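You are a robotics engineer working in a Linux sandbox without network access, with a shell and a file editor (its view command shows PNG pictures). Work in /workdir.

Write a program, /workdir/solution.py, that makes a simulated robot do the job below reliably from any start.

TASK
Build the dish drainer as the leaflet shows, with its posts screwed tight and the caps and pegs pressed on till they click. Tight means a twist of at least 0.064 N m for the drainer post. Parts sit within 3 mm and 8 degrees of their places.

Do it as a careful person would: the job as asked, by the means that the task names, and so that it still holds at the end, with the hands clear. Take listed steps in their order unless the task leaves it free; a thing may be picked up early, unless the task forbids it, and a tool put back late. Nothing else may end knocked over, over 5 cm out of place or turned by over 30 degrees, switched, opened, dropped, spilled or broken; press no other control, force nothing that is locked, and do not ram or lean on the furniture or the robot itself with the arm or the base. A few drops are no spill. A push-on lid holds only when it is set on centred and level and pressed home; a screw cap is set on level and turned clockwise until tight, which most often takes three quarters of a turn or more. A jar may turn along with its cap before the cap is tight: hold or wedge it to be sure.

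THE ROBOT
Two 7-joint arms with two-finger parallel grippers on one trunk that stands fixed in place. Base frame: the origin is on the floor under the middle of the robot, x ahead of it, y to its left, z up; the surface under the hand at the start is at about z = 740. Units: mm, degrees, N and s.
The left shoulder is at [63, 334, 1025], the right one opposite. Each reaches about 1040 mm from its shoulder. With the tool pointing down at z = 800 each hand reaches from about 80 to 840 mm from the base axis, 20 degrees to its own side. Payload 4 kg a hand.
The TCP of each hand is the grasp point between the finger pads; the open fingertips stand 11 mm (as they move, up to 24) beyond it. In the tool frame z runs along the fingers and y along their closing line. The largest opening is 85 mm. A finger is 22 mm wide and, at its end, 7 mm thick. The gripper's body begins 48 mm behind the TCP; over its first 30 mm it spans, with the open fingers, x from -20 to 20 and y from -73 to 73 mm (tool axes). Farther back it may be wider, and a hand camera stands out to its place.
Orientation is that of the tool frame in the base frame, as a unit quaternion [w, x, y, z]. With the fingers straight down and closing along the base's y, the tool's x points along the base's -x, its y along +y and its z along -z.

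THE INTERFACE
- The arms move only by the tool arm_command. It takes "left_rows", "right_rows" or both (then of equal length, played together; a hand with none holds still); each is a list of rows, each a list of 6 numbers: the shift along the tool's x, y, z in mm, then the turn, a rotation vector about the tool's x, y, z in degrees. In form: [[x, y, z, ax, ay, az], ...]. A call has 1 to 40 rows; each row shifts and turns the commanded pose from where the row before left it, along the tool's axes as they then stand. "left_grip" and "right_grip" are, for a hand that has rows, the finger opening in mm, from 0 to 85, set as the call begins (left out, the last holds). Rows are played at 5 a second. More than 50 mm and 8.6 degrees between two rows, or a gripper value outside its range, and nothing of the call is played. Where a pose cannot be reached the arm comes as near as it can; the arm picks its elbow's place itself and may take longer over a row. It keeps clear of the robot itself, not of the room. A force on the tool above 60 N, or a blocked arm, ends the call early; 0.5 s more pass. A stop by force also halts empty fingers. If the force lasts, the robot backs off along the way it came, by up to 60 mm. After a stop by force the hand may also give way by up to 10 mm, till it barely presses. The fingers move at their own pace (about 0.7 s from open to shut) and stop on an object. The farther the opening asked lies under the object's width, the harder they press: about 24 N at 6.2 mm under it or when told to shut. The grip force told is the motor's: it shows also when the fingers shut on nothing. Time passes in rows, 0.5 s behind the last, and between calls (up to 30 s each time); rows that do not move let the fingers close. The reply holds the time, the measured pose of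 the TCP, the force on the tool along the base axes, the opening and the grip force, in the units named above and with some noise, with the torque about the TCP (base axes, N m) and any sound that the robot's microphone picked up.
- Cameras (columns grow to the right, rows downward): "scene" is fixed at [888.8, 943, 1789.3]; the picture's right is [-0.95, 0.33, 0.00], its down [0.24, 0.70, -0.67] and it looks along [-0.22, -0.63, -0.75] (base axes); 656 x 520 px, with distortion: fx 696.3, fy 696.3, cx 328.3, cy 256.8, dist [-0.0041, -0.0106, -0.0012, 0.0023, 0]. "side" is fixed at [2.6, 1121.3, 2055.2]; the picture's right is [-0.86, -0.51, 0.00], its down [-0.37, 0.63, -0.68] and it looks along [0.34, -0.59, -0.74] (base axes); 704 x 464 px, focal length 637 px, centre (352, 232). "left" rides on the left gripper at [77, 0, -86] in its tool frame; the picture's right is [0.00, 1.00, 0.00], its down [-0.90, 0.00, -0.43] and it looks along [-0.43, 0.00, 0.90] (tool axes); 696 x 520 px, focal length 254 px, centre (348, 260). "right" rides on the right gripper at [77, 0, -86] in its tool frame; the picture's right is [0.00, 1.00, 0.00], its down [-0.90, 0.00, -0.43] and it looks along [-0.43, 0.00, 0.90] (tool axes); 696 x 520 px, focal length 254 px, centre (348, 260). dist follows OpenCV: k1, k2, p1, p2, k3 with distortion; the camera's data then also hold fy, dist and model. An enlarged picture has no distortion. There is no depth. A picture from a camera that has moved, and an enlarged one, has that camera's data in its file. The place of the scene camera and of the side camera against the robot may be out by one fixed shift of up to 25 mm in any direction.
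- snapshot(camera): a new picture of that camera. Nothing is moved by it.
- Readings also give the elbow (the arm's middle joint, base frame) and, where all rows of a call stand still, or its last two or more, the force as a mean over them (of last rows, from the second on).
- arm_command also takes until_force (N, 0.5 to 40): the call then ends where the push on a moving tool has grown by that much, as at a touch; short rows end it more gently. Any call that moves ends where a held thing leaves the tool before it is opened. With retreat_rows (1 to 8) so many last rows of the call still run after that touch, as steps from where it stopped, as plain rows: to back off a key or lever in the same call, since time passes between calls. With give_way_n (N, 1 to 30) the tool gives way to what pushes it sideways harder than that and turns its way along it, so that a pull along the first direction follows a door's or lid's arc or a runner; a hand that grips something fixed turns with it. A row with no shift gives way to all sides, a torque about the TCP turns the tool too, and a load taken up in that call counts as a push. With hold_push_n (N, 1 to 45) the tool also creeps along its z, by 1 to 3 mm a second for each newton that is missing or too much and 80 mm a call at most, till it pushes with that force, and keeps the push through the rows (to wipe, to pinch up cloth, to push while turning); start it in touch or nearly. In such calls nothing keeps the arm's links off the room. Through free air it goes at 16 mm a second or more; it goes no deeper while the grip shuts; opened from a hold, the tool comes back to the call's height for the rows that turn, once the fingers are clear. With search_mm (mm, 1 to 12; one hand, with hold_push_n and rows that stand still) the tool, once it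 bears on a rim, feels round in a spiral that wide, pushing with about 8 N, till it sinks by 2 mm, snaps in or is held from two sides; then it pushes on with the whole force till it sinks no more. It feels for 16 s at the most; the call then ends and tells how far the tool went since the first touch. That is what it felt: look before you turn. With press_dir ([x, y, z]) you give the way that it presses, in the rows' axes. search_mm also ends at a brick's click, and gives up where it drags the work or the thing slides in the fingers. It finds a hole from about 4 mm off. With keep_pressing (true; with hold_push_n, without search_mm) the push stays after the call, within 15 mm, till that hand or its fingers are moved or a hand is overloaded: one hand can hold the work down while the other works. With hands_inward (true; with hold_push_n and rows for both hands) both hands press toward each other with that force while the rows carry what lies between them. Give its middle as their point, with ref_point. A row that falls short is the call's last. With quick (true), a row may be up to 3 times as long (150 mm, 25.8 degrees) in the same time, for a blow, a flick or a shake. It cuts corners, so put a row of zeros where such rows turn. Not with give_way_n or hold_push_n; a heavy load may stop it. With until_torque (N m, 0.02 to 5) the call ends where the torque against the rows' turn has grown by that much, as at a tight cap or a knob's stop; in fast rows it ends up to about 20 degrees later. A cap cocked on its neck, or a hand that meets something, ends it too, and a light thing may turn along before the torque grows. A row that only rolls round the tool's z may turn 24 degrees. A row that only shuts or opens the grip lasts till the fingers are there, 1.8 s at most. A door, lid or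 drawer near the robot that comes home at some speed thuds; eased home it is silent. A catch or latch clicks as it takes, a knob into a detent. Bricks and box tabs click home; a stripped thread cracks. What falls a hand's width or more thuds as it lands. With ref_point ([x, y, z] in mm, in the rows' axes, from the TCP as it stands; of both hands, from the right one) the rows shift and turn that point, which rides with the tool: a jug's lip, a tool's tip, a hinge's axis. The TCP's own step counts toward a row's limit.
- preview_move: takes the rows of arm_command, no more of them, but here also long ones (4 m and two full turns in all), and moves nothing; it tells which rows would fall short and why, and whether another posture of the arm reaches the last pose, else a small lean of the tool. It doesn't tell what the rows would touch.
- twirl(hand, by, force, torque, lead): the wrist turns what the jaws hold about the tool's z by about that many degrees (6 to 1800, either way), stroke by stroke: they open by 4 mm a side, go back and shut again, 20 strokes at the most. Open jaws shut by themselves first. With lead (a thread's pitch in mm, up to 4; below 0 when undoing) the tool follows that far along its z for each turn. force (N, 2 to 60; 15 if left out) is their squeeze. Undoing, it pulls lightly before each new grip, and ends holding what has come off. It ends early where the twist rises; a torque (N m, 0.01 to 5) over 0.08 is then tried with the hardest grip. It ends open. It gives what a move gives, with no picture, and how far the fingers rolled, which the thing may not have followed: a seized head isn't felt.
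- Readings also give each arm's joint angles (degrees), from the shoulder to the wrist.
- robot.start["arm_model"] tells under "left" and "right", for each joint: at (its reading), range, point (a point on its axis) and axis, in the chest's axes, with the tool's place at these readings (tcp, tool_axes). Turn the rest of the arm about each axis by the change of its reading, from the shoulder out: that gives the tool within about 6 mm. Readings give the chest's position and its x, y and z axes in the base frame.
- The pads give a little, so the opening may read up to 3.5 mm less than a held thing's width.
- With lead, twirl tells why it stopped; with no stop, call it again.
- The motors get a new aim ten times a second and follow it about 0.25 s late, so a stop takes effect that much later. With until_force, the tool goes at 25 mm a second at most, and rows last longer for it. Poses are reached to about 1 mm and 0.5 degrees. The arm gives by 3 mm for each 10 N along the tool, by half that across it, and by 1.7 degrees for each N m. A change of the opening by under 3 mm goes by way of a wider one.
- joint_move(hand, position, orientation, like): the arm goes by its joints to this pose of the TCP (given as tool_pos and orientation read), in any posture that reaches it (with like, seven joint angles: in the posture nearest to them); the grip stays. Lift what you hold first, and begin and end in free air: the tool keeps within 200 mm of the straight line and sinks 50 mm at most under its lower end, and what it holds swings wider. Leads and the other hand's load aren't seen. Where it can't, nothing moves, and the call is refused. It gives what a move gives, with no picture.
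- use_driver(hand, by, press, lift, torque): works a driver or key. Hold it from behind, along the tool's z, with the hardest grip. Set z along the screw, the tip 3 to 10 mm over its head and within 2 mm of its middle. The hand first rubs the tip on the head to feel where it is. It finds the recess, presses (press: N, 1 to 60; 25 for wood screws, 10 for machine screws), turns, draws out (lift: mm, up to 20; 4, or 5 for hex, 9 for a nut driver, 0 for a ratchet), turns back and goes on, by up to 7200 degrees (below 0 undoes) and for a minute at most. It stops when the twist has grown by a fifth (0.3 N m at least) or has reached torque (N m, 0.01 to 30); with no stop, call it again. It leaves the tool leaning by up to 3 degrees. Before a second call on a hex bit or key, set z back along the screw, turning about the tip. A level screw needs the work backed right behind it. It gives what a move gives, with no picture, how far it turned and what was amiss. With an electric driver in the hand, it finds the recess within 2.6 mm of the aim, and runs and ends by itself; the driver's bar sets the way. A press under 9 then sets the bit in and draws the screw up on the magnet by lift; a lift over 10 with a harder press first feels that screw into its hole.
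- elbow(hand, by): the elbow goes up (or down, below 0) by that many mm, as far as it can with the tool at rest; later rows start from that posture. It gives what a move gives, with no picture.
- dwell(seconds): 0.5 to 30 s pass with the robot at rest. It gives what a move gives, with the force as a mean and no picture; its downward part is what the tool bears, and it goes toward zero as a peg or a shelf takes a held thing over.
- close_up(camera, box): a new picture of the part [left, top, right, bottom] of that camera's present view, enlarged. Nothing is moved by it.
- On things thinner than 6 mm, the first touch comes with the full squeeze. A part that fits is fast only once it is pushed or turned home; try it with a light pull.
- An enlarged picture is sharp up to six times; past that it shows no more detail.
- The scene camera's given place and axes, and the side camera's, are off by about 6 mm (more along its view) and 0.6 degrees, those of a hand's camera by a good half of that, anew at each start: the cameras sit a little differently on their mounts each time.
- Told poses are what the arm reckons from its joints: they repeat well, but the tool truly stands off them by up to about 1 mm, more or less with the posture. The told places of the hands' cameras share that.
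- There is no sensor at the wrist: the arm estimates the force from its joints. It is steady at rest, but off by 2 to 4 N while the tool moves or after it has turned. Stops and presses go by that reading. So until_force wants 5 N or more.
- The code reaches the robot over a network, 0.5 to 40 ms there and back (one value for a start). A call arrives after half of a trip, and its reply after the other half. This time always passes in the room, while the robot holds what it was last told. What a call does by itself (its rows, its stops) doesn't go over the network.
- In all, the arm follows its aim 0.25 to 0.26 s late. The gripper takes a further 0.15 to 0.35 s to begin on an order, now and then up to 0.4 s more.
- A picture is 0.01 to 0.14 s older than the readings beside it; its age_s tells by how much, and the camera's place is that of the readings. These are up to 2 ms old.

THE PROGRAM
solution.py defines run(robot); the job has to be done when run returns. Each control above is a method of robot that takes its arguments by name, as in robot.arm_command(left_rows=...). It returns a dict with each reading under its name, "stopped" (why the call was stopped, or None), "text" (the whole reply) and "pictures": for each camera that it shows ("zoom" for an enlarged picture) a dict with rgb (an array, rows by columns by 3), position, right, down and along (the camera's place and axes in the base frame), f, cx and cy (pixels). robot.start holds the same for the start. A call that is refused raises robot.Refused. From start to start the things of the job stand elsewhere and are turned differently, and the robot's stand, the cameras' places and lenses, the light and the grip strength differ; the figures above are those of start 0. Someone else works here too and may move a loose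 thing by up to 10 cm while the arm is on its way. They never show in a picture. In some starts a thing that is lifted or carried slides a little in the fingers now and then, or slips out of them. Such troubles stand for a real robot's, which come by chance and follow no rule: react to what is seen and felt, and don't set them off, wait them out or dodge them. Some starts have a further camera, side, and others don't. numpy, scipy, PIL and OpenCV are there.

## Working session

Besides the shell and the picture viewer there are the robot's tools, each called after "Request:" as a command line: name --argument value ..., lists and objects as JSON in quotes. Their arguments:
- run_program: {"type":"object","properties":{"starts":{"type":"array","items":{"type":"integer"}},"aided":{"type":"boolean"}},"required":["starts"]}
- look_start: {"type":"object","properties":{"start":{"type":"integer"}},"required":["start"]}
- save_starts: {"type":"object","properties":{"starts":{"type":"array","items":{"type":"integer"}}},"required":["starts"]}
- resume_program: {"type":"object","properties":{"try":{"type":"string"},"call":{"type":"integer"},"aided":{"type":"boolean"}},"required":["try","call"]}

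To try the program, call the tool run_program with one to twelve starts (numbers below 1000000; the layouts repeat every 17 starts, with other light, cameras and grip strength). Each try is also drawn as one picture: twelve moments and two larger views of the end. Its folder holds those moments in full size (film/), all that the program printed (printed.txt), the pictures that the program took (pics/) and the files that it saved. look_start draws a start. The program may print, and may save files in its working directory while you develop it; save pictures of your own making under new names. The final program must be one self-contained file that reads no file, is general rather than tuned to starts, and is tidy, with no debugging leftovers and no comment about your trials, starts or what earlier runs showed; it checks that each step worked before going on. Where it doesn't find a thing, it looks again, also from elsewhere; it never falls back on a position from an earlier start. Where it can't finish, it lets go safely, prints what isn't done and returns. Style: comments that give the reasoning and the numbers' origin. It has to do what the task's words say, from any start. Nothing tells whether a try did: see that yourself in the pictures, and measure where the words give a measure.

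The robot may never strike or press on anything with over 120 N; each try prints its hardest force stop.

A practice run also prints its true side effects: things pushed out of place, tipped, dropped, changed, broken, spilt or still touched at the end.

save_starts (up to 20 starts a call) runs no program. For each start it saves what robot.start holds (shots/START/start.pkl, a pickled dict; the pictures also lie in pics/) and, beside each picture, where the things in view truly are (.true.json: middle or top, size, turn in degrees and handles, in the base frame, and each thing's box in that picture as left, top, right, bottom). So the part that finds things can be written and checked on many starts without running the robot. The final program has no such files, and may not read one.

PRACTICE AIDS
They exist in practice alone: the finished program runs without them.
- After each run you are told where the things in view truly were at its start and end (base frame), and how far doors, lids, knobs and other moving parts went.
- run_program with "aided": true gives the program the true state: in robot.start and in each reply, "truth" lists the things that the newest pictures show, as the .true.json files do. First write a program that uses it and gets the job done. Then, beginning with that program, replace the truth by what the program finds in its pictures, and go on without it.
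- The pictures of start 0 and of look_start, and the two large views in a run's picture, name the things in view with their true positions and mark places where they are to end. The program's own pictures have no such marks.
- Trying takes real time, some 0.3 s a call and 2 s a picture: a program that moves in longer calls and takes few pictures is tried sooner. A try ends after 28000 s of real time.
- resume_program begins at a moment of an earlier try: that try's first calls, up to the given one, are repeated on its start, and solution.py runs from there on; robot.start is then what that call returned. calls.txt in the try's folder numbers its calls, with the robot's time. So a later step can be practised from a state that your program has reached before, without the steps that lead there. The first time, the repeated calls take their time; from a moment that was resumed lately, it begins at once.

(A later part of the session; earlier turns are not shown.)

Request:
run_program --starts '[17,20,24,33]'

```text
start 17: the program ran to its end; ended at 1008 s after 632 calls; force stops 0; side effects: none; picture: runs/014_start17/film.png
truly, at the start (base frame, mm): drainer base middle [604.0, 0.0, 753.0], turned -11.0 degrees; plate hoop middle [605.0, 424.0, 789.0], turned -90.0 degrees; plate hoop middle [605.0, 382.0, 789.0], turned -90.0 degrees; plate hoop middle [605.0, 340.0, 789.0], turned -90.0 degrees; plate hoop middle [605.0, 298.0, 789.0], turned -90.0 degrees; plate hoop middle [605.0, 256.0, 789.0], turned -90.0 degrees; drainer shelf middle [780.0, -267.0, 757.0], turned -85.0 degrees; cutlery cup middle [406.0, -243.0, 783.0], turned 153.0 degrees; drainer post middle [725.0, 422.0, 812.0], turned -90.0 degrees; ball cap middle [437.0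, 241.0, 751.0], turned 39.0 degrees; drainer post middle [725.0, 367.0, 812.0], turned -90.0 degrees; ball cap middle [640.0, 500.0, 751.0], turned -53.0 degrees; drainer post middle [725.0, 312.0, 812.0], turned -90.0 degrees; ball cap middle [466.0, 450.0, 759.0], turned 72.0 degrees; drainer post middle [725.0, 257.0, 812.0], turned -90.0 degrees; ball cap middle [638.0, 223.0, 759.0], turned -147.0 degrees
truly, at the end (base frame, mm): drainer base middle [597.0, -6.0, 753.0], turned -13.0 degrees; plate hoop middle [583.0, -3.0, 793.0], turned 167.0 degrees; plate hoop middle [553.0, 5.0, 793.0], turned 167.0 degrees; plate hoop middle [523.0, 12.0, 793.0], turned 167.0 degrees; plate hoop middle [492.0, 19.0, 793.0], turned 167.0 degrees; plate hoop middle [462.0, 26.0, 793.0], turned 167.0 degrees; drainer shelf middle [683.0, -26.0, 879.0], turned -13.0 degrees; cutlery cup middle [406.0, -243.0, 783.0], turned 153.0 degrees; drainer post middle [656.0, 71.0, 822.0], turned -116.0 degrees; ball cap middle [437.0, 241.0, 751.0], turned 39.0 degrees; drainer post middle [615.0, -101.0, 822.0], turned -132.0 degrees; ball cap middle [640.0, 500.0, 751.0], turned -53.0 degrees; drainer post middle [751.0, 48.0, 822.0], turned -105.0 degrees; ball cap middle [466.0, 450.0, 759.0], turned 72.0 degrees; drainer post middle [711.0, -123.0, 822.0], turned -70.0 degrees; ball cap middle [789.0, -22.0, 749.0], turned 140.0 degrees
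Setback: held like this, the cap does not get to its place.
Setback: held like this, the cap does not get to its place.
Setback: no grip takes the cap to its place.
Setback: no grip takes the cap to its place.
Setback: no grip takes the cap to its place.
GAVE UP cap
end t 1008 real 2363 calls 632

start 20: the program ran to its end; ended at 1489 s after 1105 calls; force stops 0; side effects: none; picture: runs/014_start20/film.png
truly, at the start (base frame, mm): drainer base middle [424.0, -56.0, 753.0], turned -90.0 degrees; plate hoop middle [405.0, 324.0, 789.0], turned -90.0 degrees; plate hoop middle [405.0, 282.0, 789.0], turned -90.0 degrees; plate hoop middle [405.0, 240.0, 789.0], turned -90.0 degrees; plate hoop middle [405.0, 198.0, 789.0], turned -90.0 degrees; plate hoop middle [405.0, 156.0, 789.0], turned -90.0 degrees; drainer shelf middle [429.0, -345.0, 767.0], turned 100.0 degrees; cutlery cup middle [542.0, -563.0, 783.0], turned -175.0 degrees; drainer post middle [525.0, 323.0, 812.0], turned -90.0 degrees; ball cap middle [236.0, 360.0, 751.0], turned -113.0 degrees; drainer post middle [525.0, 268.0, 812.0], turned -90.0 degrees; ball cap middle [362.0, 357.0, 759.0], turned 75.0 degrees; drainer post middle [525.0, 213.0, 812.0], turned -90.0 degrees; ball cap middle [492.0, 208.0, 759.0], turned -145.0 degrees; drainer post middle [525.0, 158.0, 812.0], turned -90.0 degrees; ball cap middle [395.0, 458.0, 751.0], turned 94.0 degrees
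truly, at the end (base frame, mm): drainer base middle [420.0, -52.0, 753.0], turned -91.0 degrees; plate hoop middle [421.0, -39.0, 793.0], turned -91.0 degrees; plate hoop middle [421.0, -7.0, 793.0], turned -91.0 degrees; plate hoop middle [422.0, 24.0, 793.0], turned -91.0 degrees; plate hoop middle [422.0, 55.0, 793.0], turned -91.0 degrees; plate hoop middle [422.0, 86.0, 793.0], turned -91.0 degrees; drainer shelf middle [419.0, -140.0, 879.0], turned 89.0 degrees; cutlery cup middle [419.0, -140.0, 853.0], turned -130.0 degrees; drainer post middle [508.0, -93.0, 822.0], turned -134.0 degrees; ball cap middle [332.0, -91.0, 883.0], turned 172.0 degrees; drainer post middle [332.0, -91.0, 822.0], turned -134.0 degrees; ball cap middle [506.0, -191.0, 883.0], turned 117.0 degrees; drainer post middle [506.0, -191.0, 822.0], turned -116.0 degrees; ball cap middle [330.0, -189.0, 883.0], turned -152.0 degrees; drainer post middle [330.0, -189.0, 822.0], turned -134.0 degrees; ball cap middle [508.0, -93.0, 883.0], turned 27.0 degrees
Setback: the left hand stopped in row 2 (left hand): the held thing left the tool; the commanded pose is now the measured one.
Setback: the hoop is not in the fingers.
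Setback: the cap is not seen in the fingers.
Setback: the cap is not seen in the fingers.
Setback: the cap is not seen in the fingers.
Setback: the cap is not seen in the fingers.
Setback: no peg was found.
Setback: the left hand does not reach its goal.
end t 1488 real 3608 calls 1105

start 24: the program ran to its end; ended at 993 s after 678 calls; force stops 0; side effects: none; picture: runs/014_start24/film.png
truly, at the start (base frame, mm): drainer base middle [402.0, 106.0, 753.0], turned -178.0 degrees; plate hoop middle [405.0, 474.0, 789.0], turned -90.0 degrees; plate hoop middle [405.0, 432.0, 789.0], turned -90.0 degrees; plate hoop middle [405.0, 390.0, 789.0], turned -90.0 degrees; plate hoop middle [405.0, 348.0, 789.0], turned -90.0 degrees; plate hoop middle [405.0, 306.0, 789.0], turned -90.0 degrees; drainer shelf middle [411.0, -123.0, 763.0], turned 90.0 degrees; cutlery cup middle [344.0, -386.0, 783.0], turned 110.0 degrees; drainer post middle [525.0, 473.0, 812.0], turned -90.0 degrees; ball cap middle [568.0, 530.0, 749.0], turned -20.0 degrees; drainer post middle [525.0, 418.0, 812.0], turned -90.0 degrees; ball cap middle [631.0, 524.0, 751.0], turned -5.0 degrees; drainer post middle [525.0, 363.0, 812.0], turned -90.0 degrees; ball cap middle [428.0, 249.0, 751.0], turned -167.0 degrees; drainer post middle [525.0, 308.0, 812.0], turned -90.0 degrees; ball cap middle [315.0, 574.0, 751.0], turned 25.0 degrees
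truly, at the end (base frame, mm): drainer base middle [400.0, 106.0, 753.0], turned -179.0 degrees; plate hoop middle [414.0, 106.0, 793.0], turned -179.0 degrees; plate hoop middle [445.0, 107.0, 793.0], turned -179.0 degrees; plate hoop middle [476.0, 107.0, 793.0], turned -179.0 degrees; plate hoop middle [507.0, 108.0, 793.0], turned -179.0 degrees; plate hoop middle [538.0, 108.0, 793.0], turned -179.0 degrees; drainer shelf middle [311.0, 103.0, 879.0], turned -179.0 degrees; cutlery cup middle [344.0, -386.0, 783.0], turned 110.0 degrees; drainer post middle [362.0, 17.0, 822.0], turned -144.0 degrees; ball cap middle [568.0, 530.0, 749.0], turned -20.0 degrees; drainer post middle [358.0, 193.0, 822.0], turned -130.0 degrees; ball cap middle [631.0, 524.0, 751.0], turned -5.0 degrees; drainer post middle [264.0, 15.0, 822.0], turned -146.0 degrees; ball cap middle [444.0, -74.0, 751.0], turned 90.0 degrees; drainer post middle [260.0, 191.0, 822.0], turned -131.0 degrees; ball cap middle [315.0, 574.0, 751.0], turned 25.0 degrees
Setback: the cap is not seen in the fingers.
Setback: the cap is not seen in the fingers.
Setback: the cap is not seen in the fingers.
Setback: the cap is not seen in the fingers.
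GAVE UP cap
end t 993 real 2372 calls 678

start 33: the program ran to its end; ended at 1088 s after 721 calls; force stops 0; side effects: none; picture: runs/014_start33/film.png
truly, at the start (base frame, mm): drainer base middle [535.0, -20.0, 753.0], turned -90.0 degrees; plate hoop middle [505.0, 374.0, 789.0], turned -90.0 degrees; plate hoop middle [505.0, 332.0, 789.0], turned -90.0 degrees; plate hoop middle [505.0, 290.0, 789.0], turned -90.0 degrees; plate hoop middle [505.0, 248.0, 789.0], turned -90.0 degrees; plate hoop middle [505.0, 206.0, 789.0], turned -90.0 degrees; drainer shelf middle [501.0, -320.0, 767.0], turned -98.0 degrees; cutlery cup middle [778.0, -449.0, 783.0], turned 123.0 degrees; drainer post middle [625.0, 373.0, 812.0], turned -90.0 degrees; ball cap middle [461.0, 155.0, 749.0], turned -3.0 degrees; drainer post middle [625.0, 318.0, 812.0], turned -90.0 degrees; ball cap middle [334.0, 225.0, 749.0], turned 90.0 degrees; drainer post middle [625.0, 263.0, 812.0], turned -90.0 degrees; ball cap middle [395.0, 99.0, 751.0], turned 148.0 degrees; drainer post middle [625.0, 208.0, 812.0], turned -90.0 degrees; ball cap middle [357.0, -5.0, 751.0], turned -158.0 degrees
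truly, at the end (base frame, mm): drainer base middle [537.0, -25.0, 753.0], turned -90.0 degrees; plate hoop middle [536.0, -11.0, 793.0], turned -90.0 degrees; plate hoop middle [536.0, 20.0, 793.0], turned -90.0 degrees; plate hoop middle [536.0, 49.0, 793.0], turned -90.0 degrees; plate hoop middle [536.0, 82.0, 793.0], turned -90.0 degrees; plate hoop middle [536.0, 113.0, 793.0], turned -90.0 degrees; drainer shelf middle [538.0, -113.0, 879.0], turned -90.0 degrees; cutlery cup middle [778.0, -449.0, 783.0], turned 123.0 degrees; drainer post middle [625.0, -64.0, 822.0], turned -116.0 degrees; ball cap middle [461.0, 155.0, 749.0], turned -3.0 degrees; drainer post middle [449.0, -65.0, 822.0], turned -134.0 degrees; ball cap middle [334.0, 225.0, 749.0], turned 90.0 degrees; drainer post middle [626.0, -162.0, 822.0], turned -120.0 degrees; ball cap middle [626.0, -162.0, 883.0], turned 135.0 degrees; drainer post middle [450.0, -163.0, 822.0], turned -132.0 degrees; ball cap middle [450.0, -163.0, 883.0], turned 178.0 degrees
Setback: the post is not in the fingers.
Setback: the post is not in the fingers.
Setback: the cap is not seen in the fingers.
Setback: held like this, the cap does not get to its place.
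Setback: no grip takes the cap to its place.
Setback: no grip takes the cap to its place.
Setback: no grip takes the cap to its place.
GAVE UP cap
end t 1088 real 2703 calls 721
```

```bash
cd /workdir
for s in 17 20 24 33; do echo "#### $s"; grep -E "PRINT|====" runs/014_start$s/log.txt | sed 's/PRINT //' | cut -c1-130 | awk '{$2="";print}' | paste -sd'|' | cut -c1-3800; done
```

```text
#### 17
74  ==== install hoop 0 real 266|102  IN hoop [ 2.3 -1.3 0.4] False 0|107  SEATED hoop 0.91 [0.6 0.1 0.2]|107  ==== install hoop 1 real 399|132  IN hoop [ 2.4 -1.1 0.5] False 0|137  SEATED hoop 0.9 [ 0.8 -0.2 0.8]|137  ==== install hoop 2 real 493|161  IN hoop [ 2.1 -1.2 0.3] False 0|166  SEATED hoop 0.94 [ 0.7 -0.2 0.2]|166  ==== install hoop 3 real 582|192  IN hoop [ 2. -0.6 0.6] False 0|197  SEATED hoop 0.92 [1. 0.2 0.8]|197  ==== install hoop 4 real 675|222  IN hoop [ 2.5 -0.7 0.5] False 0|227  SEATED hoop 0.91 [ 0.6 -0.2 0.7]|227  ==== install post 5 real 766|256  IN post [1.1 5.5 0. ] True 0|293  SEATED post 0.96 [0.2 0.4 0.1]|293  ==== install post 6 real 1060|319  IN post [1. 4.3 0.3] False 0|375  SEATED post 0.77 [0.6 0.6 0. ]|375  ==== install post 7 real 1315|400  IN post [0.6 5. 0. ] False 0|438  SEATED post 0.94 [0.1 1.7 0.3]|438  ==== install post 8 real 1616|464  IN post [0.2 5.4 0.1] False 0|500  SEATED post 0.9 [0.1 2.3 0.3]|500  ==== install shelf 9 real 1919|528  IN shelf [0.6 2. 0.2] False 0|533  SEATED shelf 0.99 [0.5 1.8 0.1]|533  ==== install cap 10 real 2027|565  IN cap [ 4. -2.5 1.1] False 0|576  Setback: held like this, the cap does not get to its place.|576  Setback: held like this, the cap does not get to its place.|577  ==== install cap 10 real 2166|599  Setback: no grip takes the cap to its place.|599  ==== install cap 10 real 2228|626  Setback: no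 grip takes the cap to its place.|626  ==== install cap 10 real 2324|632  Setback: no grip takes the cap to its place.|632  GAVE UP cap|632  end t 1008 real 2363 calls 632
#### 20
73  ==== install hoop 0 real 271|98  IN hoop [ 0.5 -0.9 0.2] False 0|103  SEATED hoop 0.91 [ 0.1 -0.7 0.4]|103  ==== install hoop 1 real 388|129  IN hoop [ 1.6 -1. 0.5] False 0|134  SEATED hoop 0.91 [ 0.9 -0.2 0.2]|134  ==== install hoop 2 real 483|160  IN hoop [ 2.7 -1.8 0.4] False 0|165  SEATED hoop 0.93 [ 0.6 -0.5 0.4]|165  ==== install hoop 3 real 583|191  IN hoop [ 1.8 -2. 0.3] False 0|196  SEATED hoop 0.93 [ 0.6 -1. 0.2]|196  ==== install hoop 4 real 677|213  Setback: the left hand stopped in row 2 (left hand): the held thing left the tool; the commanded pose is now the measu|213  Setback: the hoop is not in the fingers.|214  ==== install hoop 4 real 724|238  IN hoop [ 1.8 -1.4 0.3] False 0|243  SEATED hoop 0.94 [ 0.5 -0.3 3.1]|243  ==== install post 5 real 808|272  IN post [0.4 3.1 0.2] True 0|307  SEATED post 0.97 [0.4 1.2 0.2]|307  ==== install post 6 real 1078|333  IN post [0.5 3.5 0.2] False 0|367  SEATED post 0.96 [1.2 1.2 0.2]|367  ==== install post 7 real 1261|392  IN post [0.4 4.3 0.2] False 0|426  SEATED post 0.93 [0.4 0.6 0.1]|426  ==== install post 8 real 1527|451  IN post [0.4 3.8 0.2] False 0|486  SEATED post 0.97 [0.7 0.4 0.1]|486  ==== install shelf 9 real 1803|513  IN shelf [0.5 1.7 0.2] False 0|518  SEATED shelf 0.97 [0.7 1.7 0. ]|518  ==== install cap 10 real 1893|558  Setback: the cap is not seen in the fingers.|564  ==== install cap 10 real 2045|593  Setback: the cap is not seen in the fingers.|599  ==== install cap 10 real 2168|630  Setback: the cap is not seen in the fingers.|636  ==== install cap 10 real 2293|681  IN cap [ 2. -0.8 4.2] True 0|690  PRESSED -1.1513356047313437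 0|694  SEATED cap 0.79 [0.9 0.1 0.6]|694  ==== install cap 11 real 2473|722  Setback: the cap is not seen in the fingers.|728  ==== install cap 11 real 2610|753  IN cap [ 0.7 -4.1 0.9] False 0|765  PRESSED -0.960973443920011 0|769  SEATED cap 0.82 [ 0.8 -0.2 0.9]|769  ==== install cap 12 real 2733|803  IN cap [ 0.6 -2.3 0.4] False 0|811  PRESSED -0.525641679747423 0|815  SEATED cap 0.86 [ 0.9 -0.3 0.6]|815  ==== install cap 13 real 2863|841  IN cap [ 0.7 -1.8 0.7] False 0|851  PRESSED -1.2794354511213442 0|855  SEATED cap 0.65 [ 0.8 -0.6 0.1]|855  ==== install peg 14 real 2979|881  IN peg [ 0.5 -0.3 0.4] False 0|889  PRESSED 0.881677425226485 0|893  SEATED peg 0.99 [1.2 0.2 2.8]|893  ==== install peg 15 real 3101|969  Setback: no peg was found.|969  ==== install peg 15 real 3258|1022  Setback: the left hand does not reach its goal.|1030  ==== install peg 15 real 3398|1054  IN peg [ 0.7 -0.2 0.4] False 0|1064  PRESSED 0.6326281830772587 0|1068  SEATED peg 1.0 [0.9 0.3 2.4]|1068  ==== install cup 16 real 3518|1096  IN cup [ 0.4 -2.2 0.3] False 0|1101  SEATED cup 0.62 [ 1.7 -1.7 1. ]|1105  end t 1488 real 3608 calls 1105
#### 24
86  ==== install hoop 0 real 299|112  IN hoop [ 2.4 -2. 0.5] False 0|117  SEATED hoop 0.94 [ 0.6 -1.3 0.4]|117  ==== install hoop 1 real 430|141  IN hoop [ 2.8 -1.9 0.3] False 0|146  SEATED hoop 0.93 [ 0.4 -0.2 0.1]|146  ==== install hoop 2 real 520|172  IN hoop [ 2.7 -0.9 0.6] False 0|177  SEATED hoop 0.89 [0.5 0.4 0.7]|177  ==== install hoop 3 real 615|202  IN hoop [ 2.6 -0.8 0.4] False 0|207  SEATED hoop 0.92 [1.3 0.9 0.4]|207  ==== install hoop 4 real 707|233  IN hoop [ 2.2 -0.1 0.4] False 0|238  SEATED hoop 0.94 [0.6 0.8 0.4]|238  ==== install post 5 real 792|261  IN post [0.3 4.6 0.2] False 0|298  SEATED post 0.87 [0.5 2.1 0.1]|298  ==== install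 post 6 real 1014|332  IN post [0.5 4.6 0.1] False 0|368  SEATED post 0.84 [0.7 1.1 0.2]|368  ==== install post 7 real 1222|392  IN post [0.6 5.3 0.3] False 0|427  SEATED post 0.95 [0.3 2.1 0.3]|427  ==== install post 8 real 1467|453  IN post [0.9 4.4 0.3] False 0|488  SEATED post 0.95 [0.2 0.9 0.1]|488  ==== install shelf 9 real 1742|517  IN shelf [0.3 2.2 0.2] False 0|522  SEATED shelf 0.98 [0.7 2.6 0.1]|522  ==== install cap 10 real 1846|546  Setback: the cap is not seen in the fingers.|553  ==== install cap 10 real 1936|585  Setback: the cap is not seen in the fingers.|593  ==== install cap 10 real 2094|620  Setback: the cap is not seen in the fingers.|628  ==== install cap 10 real 2194|670  Setback: the cap is not seen in the fingers.|678  GAVE UP cap|678  end t 993 real 2372 calls 678
#### 33
81  ==== install hoop 0 real 295|107  IN hoop [ 0.8 -1.3 0.1] False 0|112  SEATED hoop 0.92 [0.8 0. 2.2]|112  ==== install hoop 1 real 422|140  IN hoop [ 4.3 13.3 2.4] True 0|149  IN hoop [ 2.6 -1.8 0.6] False 0|154  SEATED hoop 0.93 [ 0.1 -0.7 0.7]|154  ==== install hoop 2 real 597|180  IN hoop [ 2.1 -1.2 0.5] False 0|185  SEATED hoop 0.97 [ 0.7 -0.4 0.1]|185  ==== install hoop 3 real 686|211  IN hoop [ 2. -0.8 0.5] False 0|216  SEATED hoop 0.93 [ 0.2 -0.3 0.1]|216  ==== install hoop 4 real 783|242  IN hoop [ 3.1 -2. 0.6] False 0|247  SEATED hoop 0.97 [ 0.6 -0. 2.3]|247  ==== install post 5 real 876|259  Setback: the post is not in the fingers.|259  Setback: the post is not in the fingers.|260  ==== install post 5 real 903|286  IN post [1.4 5.2 0.3] False 0|320  SEATED post 0.9 [0.9 2.9 0.2]|320  ==== install post 6 real 1104|344  IN post [0.8 3. 0.2] False 0|382  SEATED post 0.97 [0.4 0.1 0.3]|382  ==== install post 7 real 1286|411  IN post [ 1.8 -1.8 0.4] False 0|447  SEATED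 post 0.88 [0.3 1.8 0.2]|447  ==== install post 8 real 1603|473  IN post [1.1 3.5 0.3] False 0|510  SEATED post 0.95 [0.6 0.7 0.2]|510  ==== install shelf 9 real 1917|536  IN shelf [1. 1.4 0.2] False 0|541  SEATED shelf 0.95 [1.6 1.3 0.2]|541  ==== install cap 10 real 2015|577  IN cap [ 6. 1.3 29.8] True 0|594  IN cap [ 6.3 2.3 32.9] True 0|603  IN cap [ 0.6 -0. 0.3] False 0|611  PRESSED -1.0820308066236066 0|615  SEATED cap 0.81 [ 0.5 -0.1 0.1]|615  ==== install cap 11 real 2288|654  Setback: the cap is not seen in the fingers.|654  Setback: held like this, the cap does not get to its place.|655  ==== install cap 11 real 2434|709  Setback: no grip takes the cap to its place.|709  ==== install cap 11 real 2574|715  Setback: no grip takes the cap to its place.|715  ==== install cap 11 real 2638|721  Setback: no grip takes the cap to its place.|721  GAVE UP cap|721  end t 1088 real 2703 calls 721
```

View /workdir/runs/014_start20/film.png

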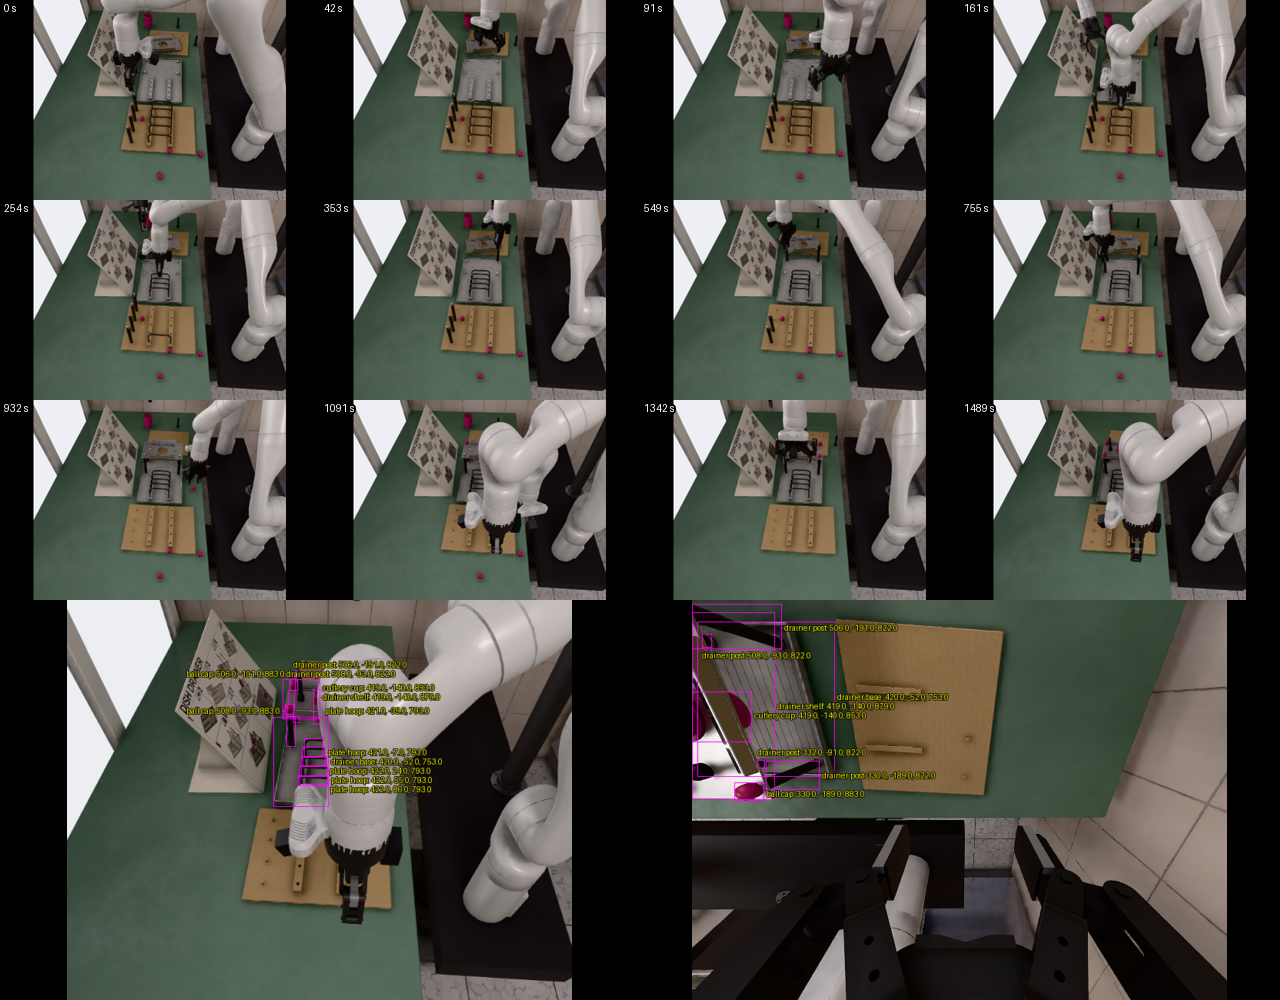

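```bash
cd /workdir && ls && wc -l src/*.py dev/*.py && cat build.sh
```

```text
build.sh
dev
mk.sh
pics
runs
shots
solution.py
src
start0
tmp
   226 src/a_shapes.py
   342 src/b_vision.py
   334 src/c_plan.py
   139 src/d_arms.py
   308 src/e_bench.py
   310 src/f_job.py
    32 dev/e1.py
    30 dev/e2.py
    46 dev/e3.py
    20 dev/e4.py
    21 dev/e5.py
    33 dev/e6.py
    34 dev/g1.py
    45 dev/g2.py
    18 dev/g3.py
    18 dev/g4.py
    38 dev/g5.py
    13 dev/g6.py
    81 dev/hooks.py
    34 dev/lib.py
    16 dev/mont.py
    39 dev/off.py
    13 dev/reach.py
    10 dev/show.py
     9 dev/t1.py
    26 dev/t10.py
    11 dev/t11.py
    15 dev/t12.py
    20 dev/t13.py
    29 dev/t14.py
    16 dev/t15.py
    10 dev/t2.py
    11 dev/t3.py
    40 dev/t4.py
    14 dev/t5.py
    13 dev/t6.py
    15 dev/t7.py
    11 dev/t8.py
    14 dev/t9.py
    62 dev/vis0.py
   125 dev/xlib.py
  2641 total
#!/bin/bash
# ./build.sh            final program
# ./build.sh '{"stop":3}'   dev build with that config
cd /workdir; cat src/[a-f]_*.py > solution.py
if [ -n "$1" ]; then echo "$1" > dev/cfg.json; cat dev/hooks.py >> solution.py; fi
python3 -m py_compile solution.py && rm -rf __pycache__
```

```bash
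cd /workdir && cat src/a_shapes.py src/d_arms.py
```

```text
"""Builds the dish drainer in the leaflet's order: hoops, posts, shelf, caps, pegs, cup.

Every part has a small model of convex pieces. The models are fitted to the edges in the
hand cameras' pictures and drawn into a height map, against which grasps and paths are
checked. Each part is looked at again before the grasp, in the hand, and on its place.
Units are mm, degrees, N and s; a pose is a 4 x 4 matrix in the robot's base frame.
"""
import functools
import itertools
from collections import namedtuple

import cv2
import numpy as np
from scipy.optimize import least_squares
from scipy.spatial import ConvexHull
from scipy.spatial.distance import cdist
from scipy.spatial.transform import Rotation, Slerp

UP = np.array([0.0, 0.0, 1.0])
HANDS = ("left", "right")
TABLE = 740.0


# ---------------------------------------------------------------------------- poses

def pose(shift=(0, 0, 0), turn=(0, 0, 0)):
    """The pose (or stack of poses) of a shift and a rotation vector."""
    shift, turn = np.broadcast_arrays(np.asarray(shift, float), np.asarray(turn, float))
    result = np.zeros(shift.shape[:-1] + (4, 4))
    matrices = Rotation.from_rotvec(np.radians(turn).reshape(-1, 3)).as_matrix()
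    result[..., :3, :3] = matrices.reshape(shift.shape + (3,))
    result[..., :3, 3] = shift
    result[..., 3, 3] = 1
    return result


def spin(degrees):
    return pose(turn=np.multiply.outer(degrees, UP))


def raised(T, height):
    return pose(np.multiply.outer(height, UP)) @ T


def inverse(T):
    return np.linalg.inv(T)


def moved(T, points):
    """Points (n x 3) carried by a pose, or by each of a stack of poses."""
    return np.asarray(points, float) @ np.swapaxes(T[..., :3, :3], -1, -2) + T[..., None, :3, 3]


def turn_of(T):
    return Rotation.from_matrix(T[..., :3, :3]).as_rotvec(degrees=True)


def lean_of(T):
    """The angle between a pose's z axis and the vertical."""
    return np.degrees(np.arccos(np.clip(T[..., 2, 2], -1, 1)))


def yaw_of(T):
    return np.degrees(np.arctan2(T[..., 1, 0], T[..., 0, 0]))


def levelled(T):
    return pose(T[:3, 3]) @ spin(yaw_of(T))


def norm(v):
    return np.linalg.norm(v, axis=-1)


def wrapped(degrees):
    return (degrees + 180) % 360 - 180


def apart(A, B):
    """The distance and the angle between two poses."""
    return norm(A[..., :3, 3] - B[..., :3, 3]), norm(turn_of(inverse(A) @ B))


def angle_between(a, b):
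    return np.degrees(np.arccos(np.clip((a * b).sum(-1) / (norm(a) * norm(b) + 1e-9), -1, 1)))


# ---------------------------------------------------------------------------- models

def block(x, y, z):
    return np.array(list(itertools.product(x, y, z)), float)


def turned(*profile):
    """A convex body of revolution about z, from (radius, height) pairs."""
    a = np.linspace(0, 2 * np.pi, 32, endpoint=False)
    return np.concatenate([np.c_[r * np.cos(a), r * np.sin(a), 0 * a + z] for r, z in profile])


def wire(path, radius):
    """The pieces of a round wire along a path in the xz plane."""
    pieces = []
    for (x0, z0), (x1, z1) in zip(path, path[1:]):
        along = pose((x0, 0, z0), (0, np.degrees(np.arctan2(x1 - x0, z1 - z0)), 0))
        pieces.append(moved(along, turned((radius, 0), (radius, np.hypot(x1 - x0, z1 - z0)))))
    return pieces


class Shape:
    """A kind of thing. Its origin is the middle of its underside, with z up as assembled.

    solids:  convex pieces that take up room
    marks:   (colour, convex piece) pairs whose outlines show in a picture
    screens: pieces that may hide the marks
    cores:   points that have the thing's colour from every side; gaps: points that lack it
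    rests:   (rotation vector, yaw period) of each way in which it can lie on a table
    """

    def __init__(self, name, colour, solids, cores=(), rests=(), marks=None, screens=(), gaps=()):
        self.name, self.colour, self.solids, self.screens = name, colour, solids, screens
        self.marks = [(colour, piece) for piece in solids] if marks is None else marks
        self.cores, self.gaps = np.reshape(cores, (-1, 3)), np.reshape(gaps, (-1, 3))
        self.vertices = np.concatenate(solids)
        self.middle = (self.vertices.min(0) + self.vertices.max(0)) / 2
        self.faces = [np.unique(ConvexHull(piece).equations.round(5), axis=0) for piece in solids]
        self.rests = [(self.set_down(pose(turn=turn), 0), period) for turn, period in rests]

    def set_down(self, T, support):
        return raised(T, support - moved(T, self.vertices)[:, 2].min())

    def centre(self, T):
        return moved(T, [self.middle])[..., 0, :]

    def pieces(self, T):
        return [moved(T, piece) for piece in self.solids]


def on_axis(*heights):
    return [(0, 0, z) for z in heights]


# All sizes below were measured in close-ups of the parts, from several sides.
HOLES = [(-138 + 31 * k, y, 27.3) for k in range(5) for y in (-45, 45)]
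STUDS = [(x, y, 26.5) for x in (138, 40) for y in (-88, 88)]
TRAY = block((-160, 160), (-110, 110), (0, 19.5))
HOLE_MARKS = [("dark", turned((3, 0)) + hole) for hole in HOLES]
BASE = Shape(
    "base", "dark",
    [block((-160, 160), (-110, 110), (0, 12))]
    + [block((-160, 160), (105 * s, 110 * s), (0, 20)) for s in (-1, 1)]
    + [block((155 * s, 160 * s), (-110, 110), (0, 20)) for s in (-1, 1)]
    + [block((-151, 0), (37 * s, 53 * s), (0, 27.3)) for s in (-1, 1)]
    + [turned((9.5, 0), (9.5, 17), (3, 26.5)) + (x, y, 0) for x, y, _ in STUDS],
    HOLES, [((0, 0, 0), 360)], HOLE_MARKS + [("plain", TRAY)],
    gaps=[(x + 12, y, z) for x, y, z in HOLES] + [(x, 0.75 * y, z) for x, y, z in HOLES[::3]])

HOOP_HALF = [(45, 0), (45, 15), (45, 64), (42.7, 71.2), (38, 76), (30.5, 78.5)]
HOOP_WIRE = wire(HOOP_HALF + [(-x, z) for x, z in HOOP_HALF[::-1]], 2.85)
# The lowest 15 mm of the legs are mostly hidden in a rail, so they are no marks.
HOOP = Shape(
    "hoop", "dark", HOOP_WIRE,
    [(x, 0, 78.5) for x in (0, -15, 15, -30, 30)]
    + [(x, 0, z) for x in (-45, 45) for z in (25, 43, 61)],
    [((0, 0, 0), 180), ((90, 0, 0), 360)], [("dark", piece) for piece in HOOP_WIRE[1:-1]])

POST_PIN = turned((4, 110), (4, 126), (2.5, 128))
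POST_BODY = turned((7, 0), (7, 110))
POST = Shape("post", "dark", [POST_BODY, POST_PIN], on_axis(60, 10, 35, 85, 105),
             [((0, 0, 0), 0), ((0, 90, 0), 360)], [("dark", POST_BODY)], [POST_PIN])

CAP = Shape("cap", "pink", [turned((9, 0), (9.8, 4), (9.8, 13.2), (8.5, 18.2), (4.8, 21.8))],
            on_axis(10, 4, 16) + [(5, 0, 10), (-5, 0, 10), (0, 5, 10), (0, -5, 10)],
            [((0, 0, 0), 0), ((0, 90, 0), 360)])

PEG = Shape("peg", "dark",
            [turned((9.4, 0), (9.4, 12), (6, 16)), turned((6.1, 16), (6.1, 65.2), (4.5, 70.7))],
            on_axis(35, 6, 20, 50, 62), [((0, 0, 0), 0), ((0, 87, 0), 360)])

CUP = Shape("cup", "pink", [turned((23, 0), (27, 61)), turned((30, 61), (30, 65)),
                            turned((27.2, 65), (27.2, 86))],
            on_axis(43, 8, 78) + [(x, y, 43) for x in (-14, 14) for y in (-14, 14)],
            [((0, 0, 0), 0), ((0, 85, 0), 360), ((180, 0, 0), 0)])

SLOTS = [block((x - 1.83, x + 1.83), (y - 14.85, y + 14.85), (4,))
         for x in (-39.5, 39.5, -48.5, 48.5) for y in (-17.55, 17.55, -52.55, 52.55)]
LIPS = [block((61 * s, 64 * s), (-67, 67), (4, 22)) for s in (-1, 1)]
PLATE = block((-64, 64), (-103, 103), (0, 4))
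SHELF = Shape("shelf", "dark",
              [PLATE] + LIPS + [turned((4, 4), (4, 14)) + (0, y, 0) for y in (-63, 63)],
              [slot.mean(0) + (0, y, 0) for slot in SLOTS for y in (-9, 9)],
              [((0, 0, 0), 180)], [("dark", slot) for slot in SLOTS], LIPS,
              [(x, y, 4) for x in (-33, 33) for y in (-50, -35, 35, 50)]
              + [(x, y, 4) for x in (-42, 42) for y in (-75, 75)])

# An A3 sheet that leans back on its stand and faces the robot, to within 30 degrees.
LEAN = pose(turn=(0, 30, 0))
LEAFLET = Shape(
    "leaflet", "plain", [moved(LEAN, block((0, 2), (-210, 210), (0, 297)))],
    moved(LEAN, [(0, y, z) for z in (12, 70, 140) for y in (0, -100, 100, -198, 198)]),
    [((0, 0, -30), 60)],
    gaps=np.r_[moved(LEAN, [(0, y, z) for z in (12, 70, 140) for y in (-222, 222)]),
               [(-10, y, 0) for y in range(-200, 201, 50)]])


def finger_reach(opening):
    """How far the fingertips stand beyond the TCP: they swing on links 57 mm long."""
    return 24 - 0.95 * (57 - np.sqrt(57 ** 2 - (opening / 2 - 5) ** 2))


def gripper_pieces(opening):
    """The fingers, and the rest of the hand, as convex pieces in the tool frame."""
    tip, pad = finger_reach(opening), opening / 2
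    fingers, body = [], []
    for s in (-1, 1):
        fingers += [block((-11, 11), (s * pad, s * (pad + 7)), (tip - 6.5, tip)),
                    block((-11, 11), (s * pad, s * (pad + 13.5)), (tip - 38, tip - 6.5))]
        knuckle = block((-14, 14), (s * (pad + 4), s * (pad + 31)), (tip - 46,))
        body += [np.r_[block((-11, 11), (s * pad, s * (pad + 15)), (tip - 28,)), knuckle],
                 np.r_[knuckle, block((-20, 20), (s * 10, s * 73), (-80, -68))]]
    body += [block((-20, 20), (-42, 42), (-102, -52)),
             block((-56, -34), (-25, 25), (-124, -86)),
             turned((44, -100), (48, -330))]
    return fingers, body


CAMERA_PIECES = [block((40, 100), (-16, 16), (-120, -83)), block((36, 80), (-48, 48), (-175, -138))]


# ---------------------------------------------------------------------------- arms

class Setback(Exception):
    """A step went wrong; looking again and trying anew may mend it."""


# Paces, as mm and degrees to a row. A plain row may have 50 and 8.6, a quick one three times that.
BRISK, STEADY, GENTLE, CREEP = (80, 16), (40, 8), (12, 4), (2.5, 1)
STILL = [[0.0] * 6]
# The arm's force reading is off by up to 4 N while it moves; a touch is twice that.
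TOUCH = 8
# Each hand's camera stands out 100 mm from its middle line.
ARM_GAP = 215


def rows_through(poses, pace):
    """Rows that lead through these poses at an even pace."""
    distances, angles = apart(poses[:-1], poses[1:])
    clock = np.r_[0, np.cumsum(np.maximum(distances / pace[0], angles / pace[1]) + 1e-6)]
    ticks = np.linspace(0, clock[-1], int(clock[-1]) + 2)
    stops = pose(np.stack([np.interp(ticks, clock, poses[:, k, 3]) for k in range(3)], 1))
    stops[:, :3, :3] = Slerp(clock, Rotation.from_matrix(poses[:, :3, :3]))(ticks).as_matrix()
    steps = inverse(stops[:-1]) @ stops[1:]
    return np.c_[steps[:, :3, 3], turn_of(steps)].tolist()


class Arms:
    """The robot's controls, in terms of poses."""

    def __init__(self, robot):
        self.robot, self.now = robot, robot.start
        self.lenses = {hand: Lens() for hand in HANDS}
        self.clicks = 0

    def call(self, name, **arguments):
        """Works a control, and returns why it stopped early, if it did."""
        try:
            self.now = getattr(self.robot, name)(**arguments)
        except self.robot.Refused as refusal:
            raise Setback(f"{name} was refused: {refusal}") from refusal
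        self.clicks += "click" in self.now["text"]
        return self.now["stopped"]

    def tool(self, hand):
        w, x, y, z = self.now[hand + "_orientation"]
        return pose(self.now[hand + "_tool_pos"],
                    Rotation.from_quat([x, y, z, w]).as_rotvec(degrees=True))

    def opening(self, hand):
        return self.now[hand + "_gripper_width"]

    def play(self, hand, rows, opening=None, **options):
        if opening is not None:
            options[hand + "_grip"] = float(np.clip(opening, 0, 85))
        for first in range(0, len(rows), 40):
            stopped = self.call("arm_command", **{hand + "_rows": rows[first:first + 40]}, **options)
            if stopped:
                return stopped
        return None

    def follow(self, hand, poses, pace, opening=None, rest=0):
        """Goes through these poses in free air, and then stands still for `rest` rows."""
        rows = rows_through(np.array([self.tool(hand), *poses]), pace) + STILL * rest
        stopped = self.play(hand, rows, opening, quick=pace == BRISK)
        if stopped:
            raise Setback(f"the {hand} hand {stopped}")

    def settle(self, hand, goal, within=0.7):
        """Goes straight to a pose nearby, and makes up for what the joints' friction leaves."""
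        for _ in range(3):
            distance, angle = apart(self.tool(hand), goal)
            if distance < within and angle < within:
                return
            self.follow(hand, [goal], GENTLE, rest=1)

    def lower(self, hand, depth, pace=CREEP):
        """Goes straight down until it touches something; tells whether it did."""
        tool = self.tool(hand)
        rows = rows_through(np.array([tool, raised(tool, -depth)]), pace)
        return bool(self.play(hand, rows, until_force=TOUCH))

    def press(self, hand, force, seconds, **options):
        """Presses straight down with this force."""
        down = (self.tool(hand)[:3, :3].T @ -UP).tolist()
        self.play(hand, STILL * round(5 * seconds), hold_push_n=force, press_dir=down, **options)

    def set_fingers(self, hand, opening):
        self.play(hand, STILL, opening)

    def mind_elbow(self, hand):
        """Rolls swing the elbow outward, where a wall may be; this puts it up again."""
        elbow, high = np.array(self.now[hand + "_elbow"]), high_elbow(hand, self.tool(hand))
        if SIDE[hand] * elbow[1] > 460 and SIDE[hand] * (elbow[1] - high[1]) > 90:
            self.call("elbow", hand=hand, by=300)

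    def travel(self, hand, goal, terrain, opening=None, load=None):
        """Goes straight up, across above the terrain, and straight down to the goal.

        `load` holds the points of what the hand carries, in the tool frame."""
        pace = BRISK if load is None else STEADY
        for _ in range(3):
            way = way_between(hand, self.tool(hand), goal, self.now[hand + "_joint angles"][6])
            for width in {round(self.opening(hand)), round(opening or self.opening(hand))}:
                way = flight(hand, way, terrain, width, load)
            if way[:, 2, 3].max() > 1200:
                raise Setback(f"there is no clear way for the {hand} hand")
            if apart(self.tool(hand), way[0])[0] > 3:
                self.follow(hand, way[:1], STEADY)
            # The elbow swings by half the roll, so it is minded after each 70 degrees.
            legs = int(np.ptp(np.unwrap(posture(hand, way).roll, period=360)) / 70) + 1
            for leg in np.array_split(way, legs):
                self.follow(hand, leg, pace, opening)
                self.mind_elbow(hand)
            distance, angle = apart(self.tool(hand), way[-1])
            if distance < 10 and angle < 3:
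                self.follow(hand, [way[-1], goal], STEADY, rest=2)
                return
            self.call("elbow", hand=hand, by=300)
        raise Setback(f"the {hand} hand does not reach its goal")

    def look(self, hand, points=None):
        """A picture of this hand's camera, enlarged to these points if any are given."""
        eye = self.tool(hand) @ CAMERA
        if points is None:
            picture = self.robot.snapshot(camera=hand)["pictures"][hand]
        else:
            local = moved(inverse(eye), points)
            uv = PICTURE / 2 + FOCAL * local[:, :2] / np.maximum(local[:, 2:], 20)
            low, high = np.clip([uv.min(0) - 12, uv.max(0) + 12], 0, PICTURE)
            size = PICTURE * np.clip(((high - low) / PICTURE).max(), 0.2, 1)
            corner = np.clip((low + high - size) / 2, 0, PICTURE - size)
            box = [int(edge) for edge in (*corner, *(corner + size))]
            picture = self.robot.close_up(camera=hand, box=box)["pictures"]["zoom"]
        # The picture tells its axes more finely than the quaternion does.
        axes = np.c_[picture["right"], picture["down"], picture["along"]]
        eye[:3, :3] = Rotation.from_matrix(axes).as_matrix()
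        return View(picture, self.lenses[hand], eye, self.opening(hand))
```

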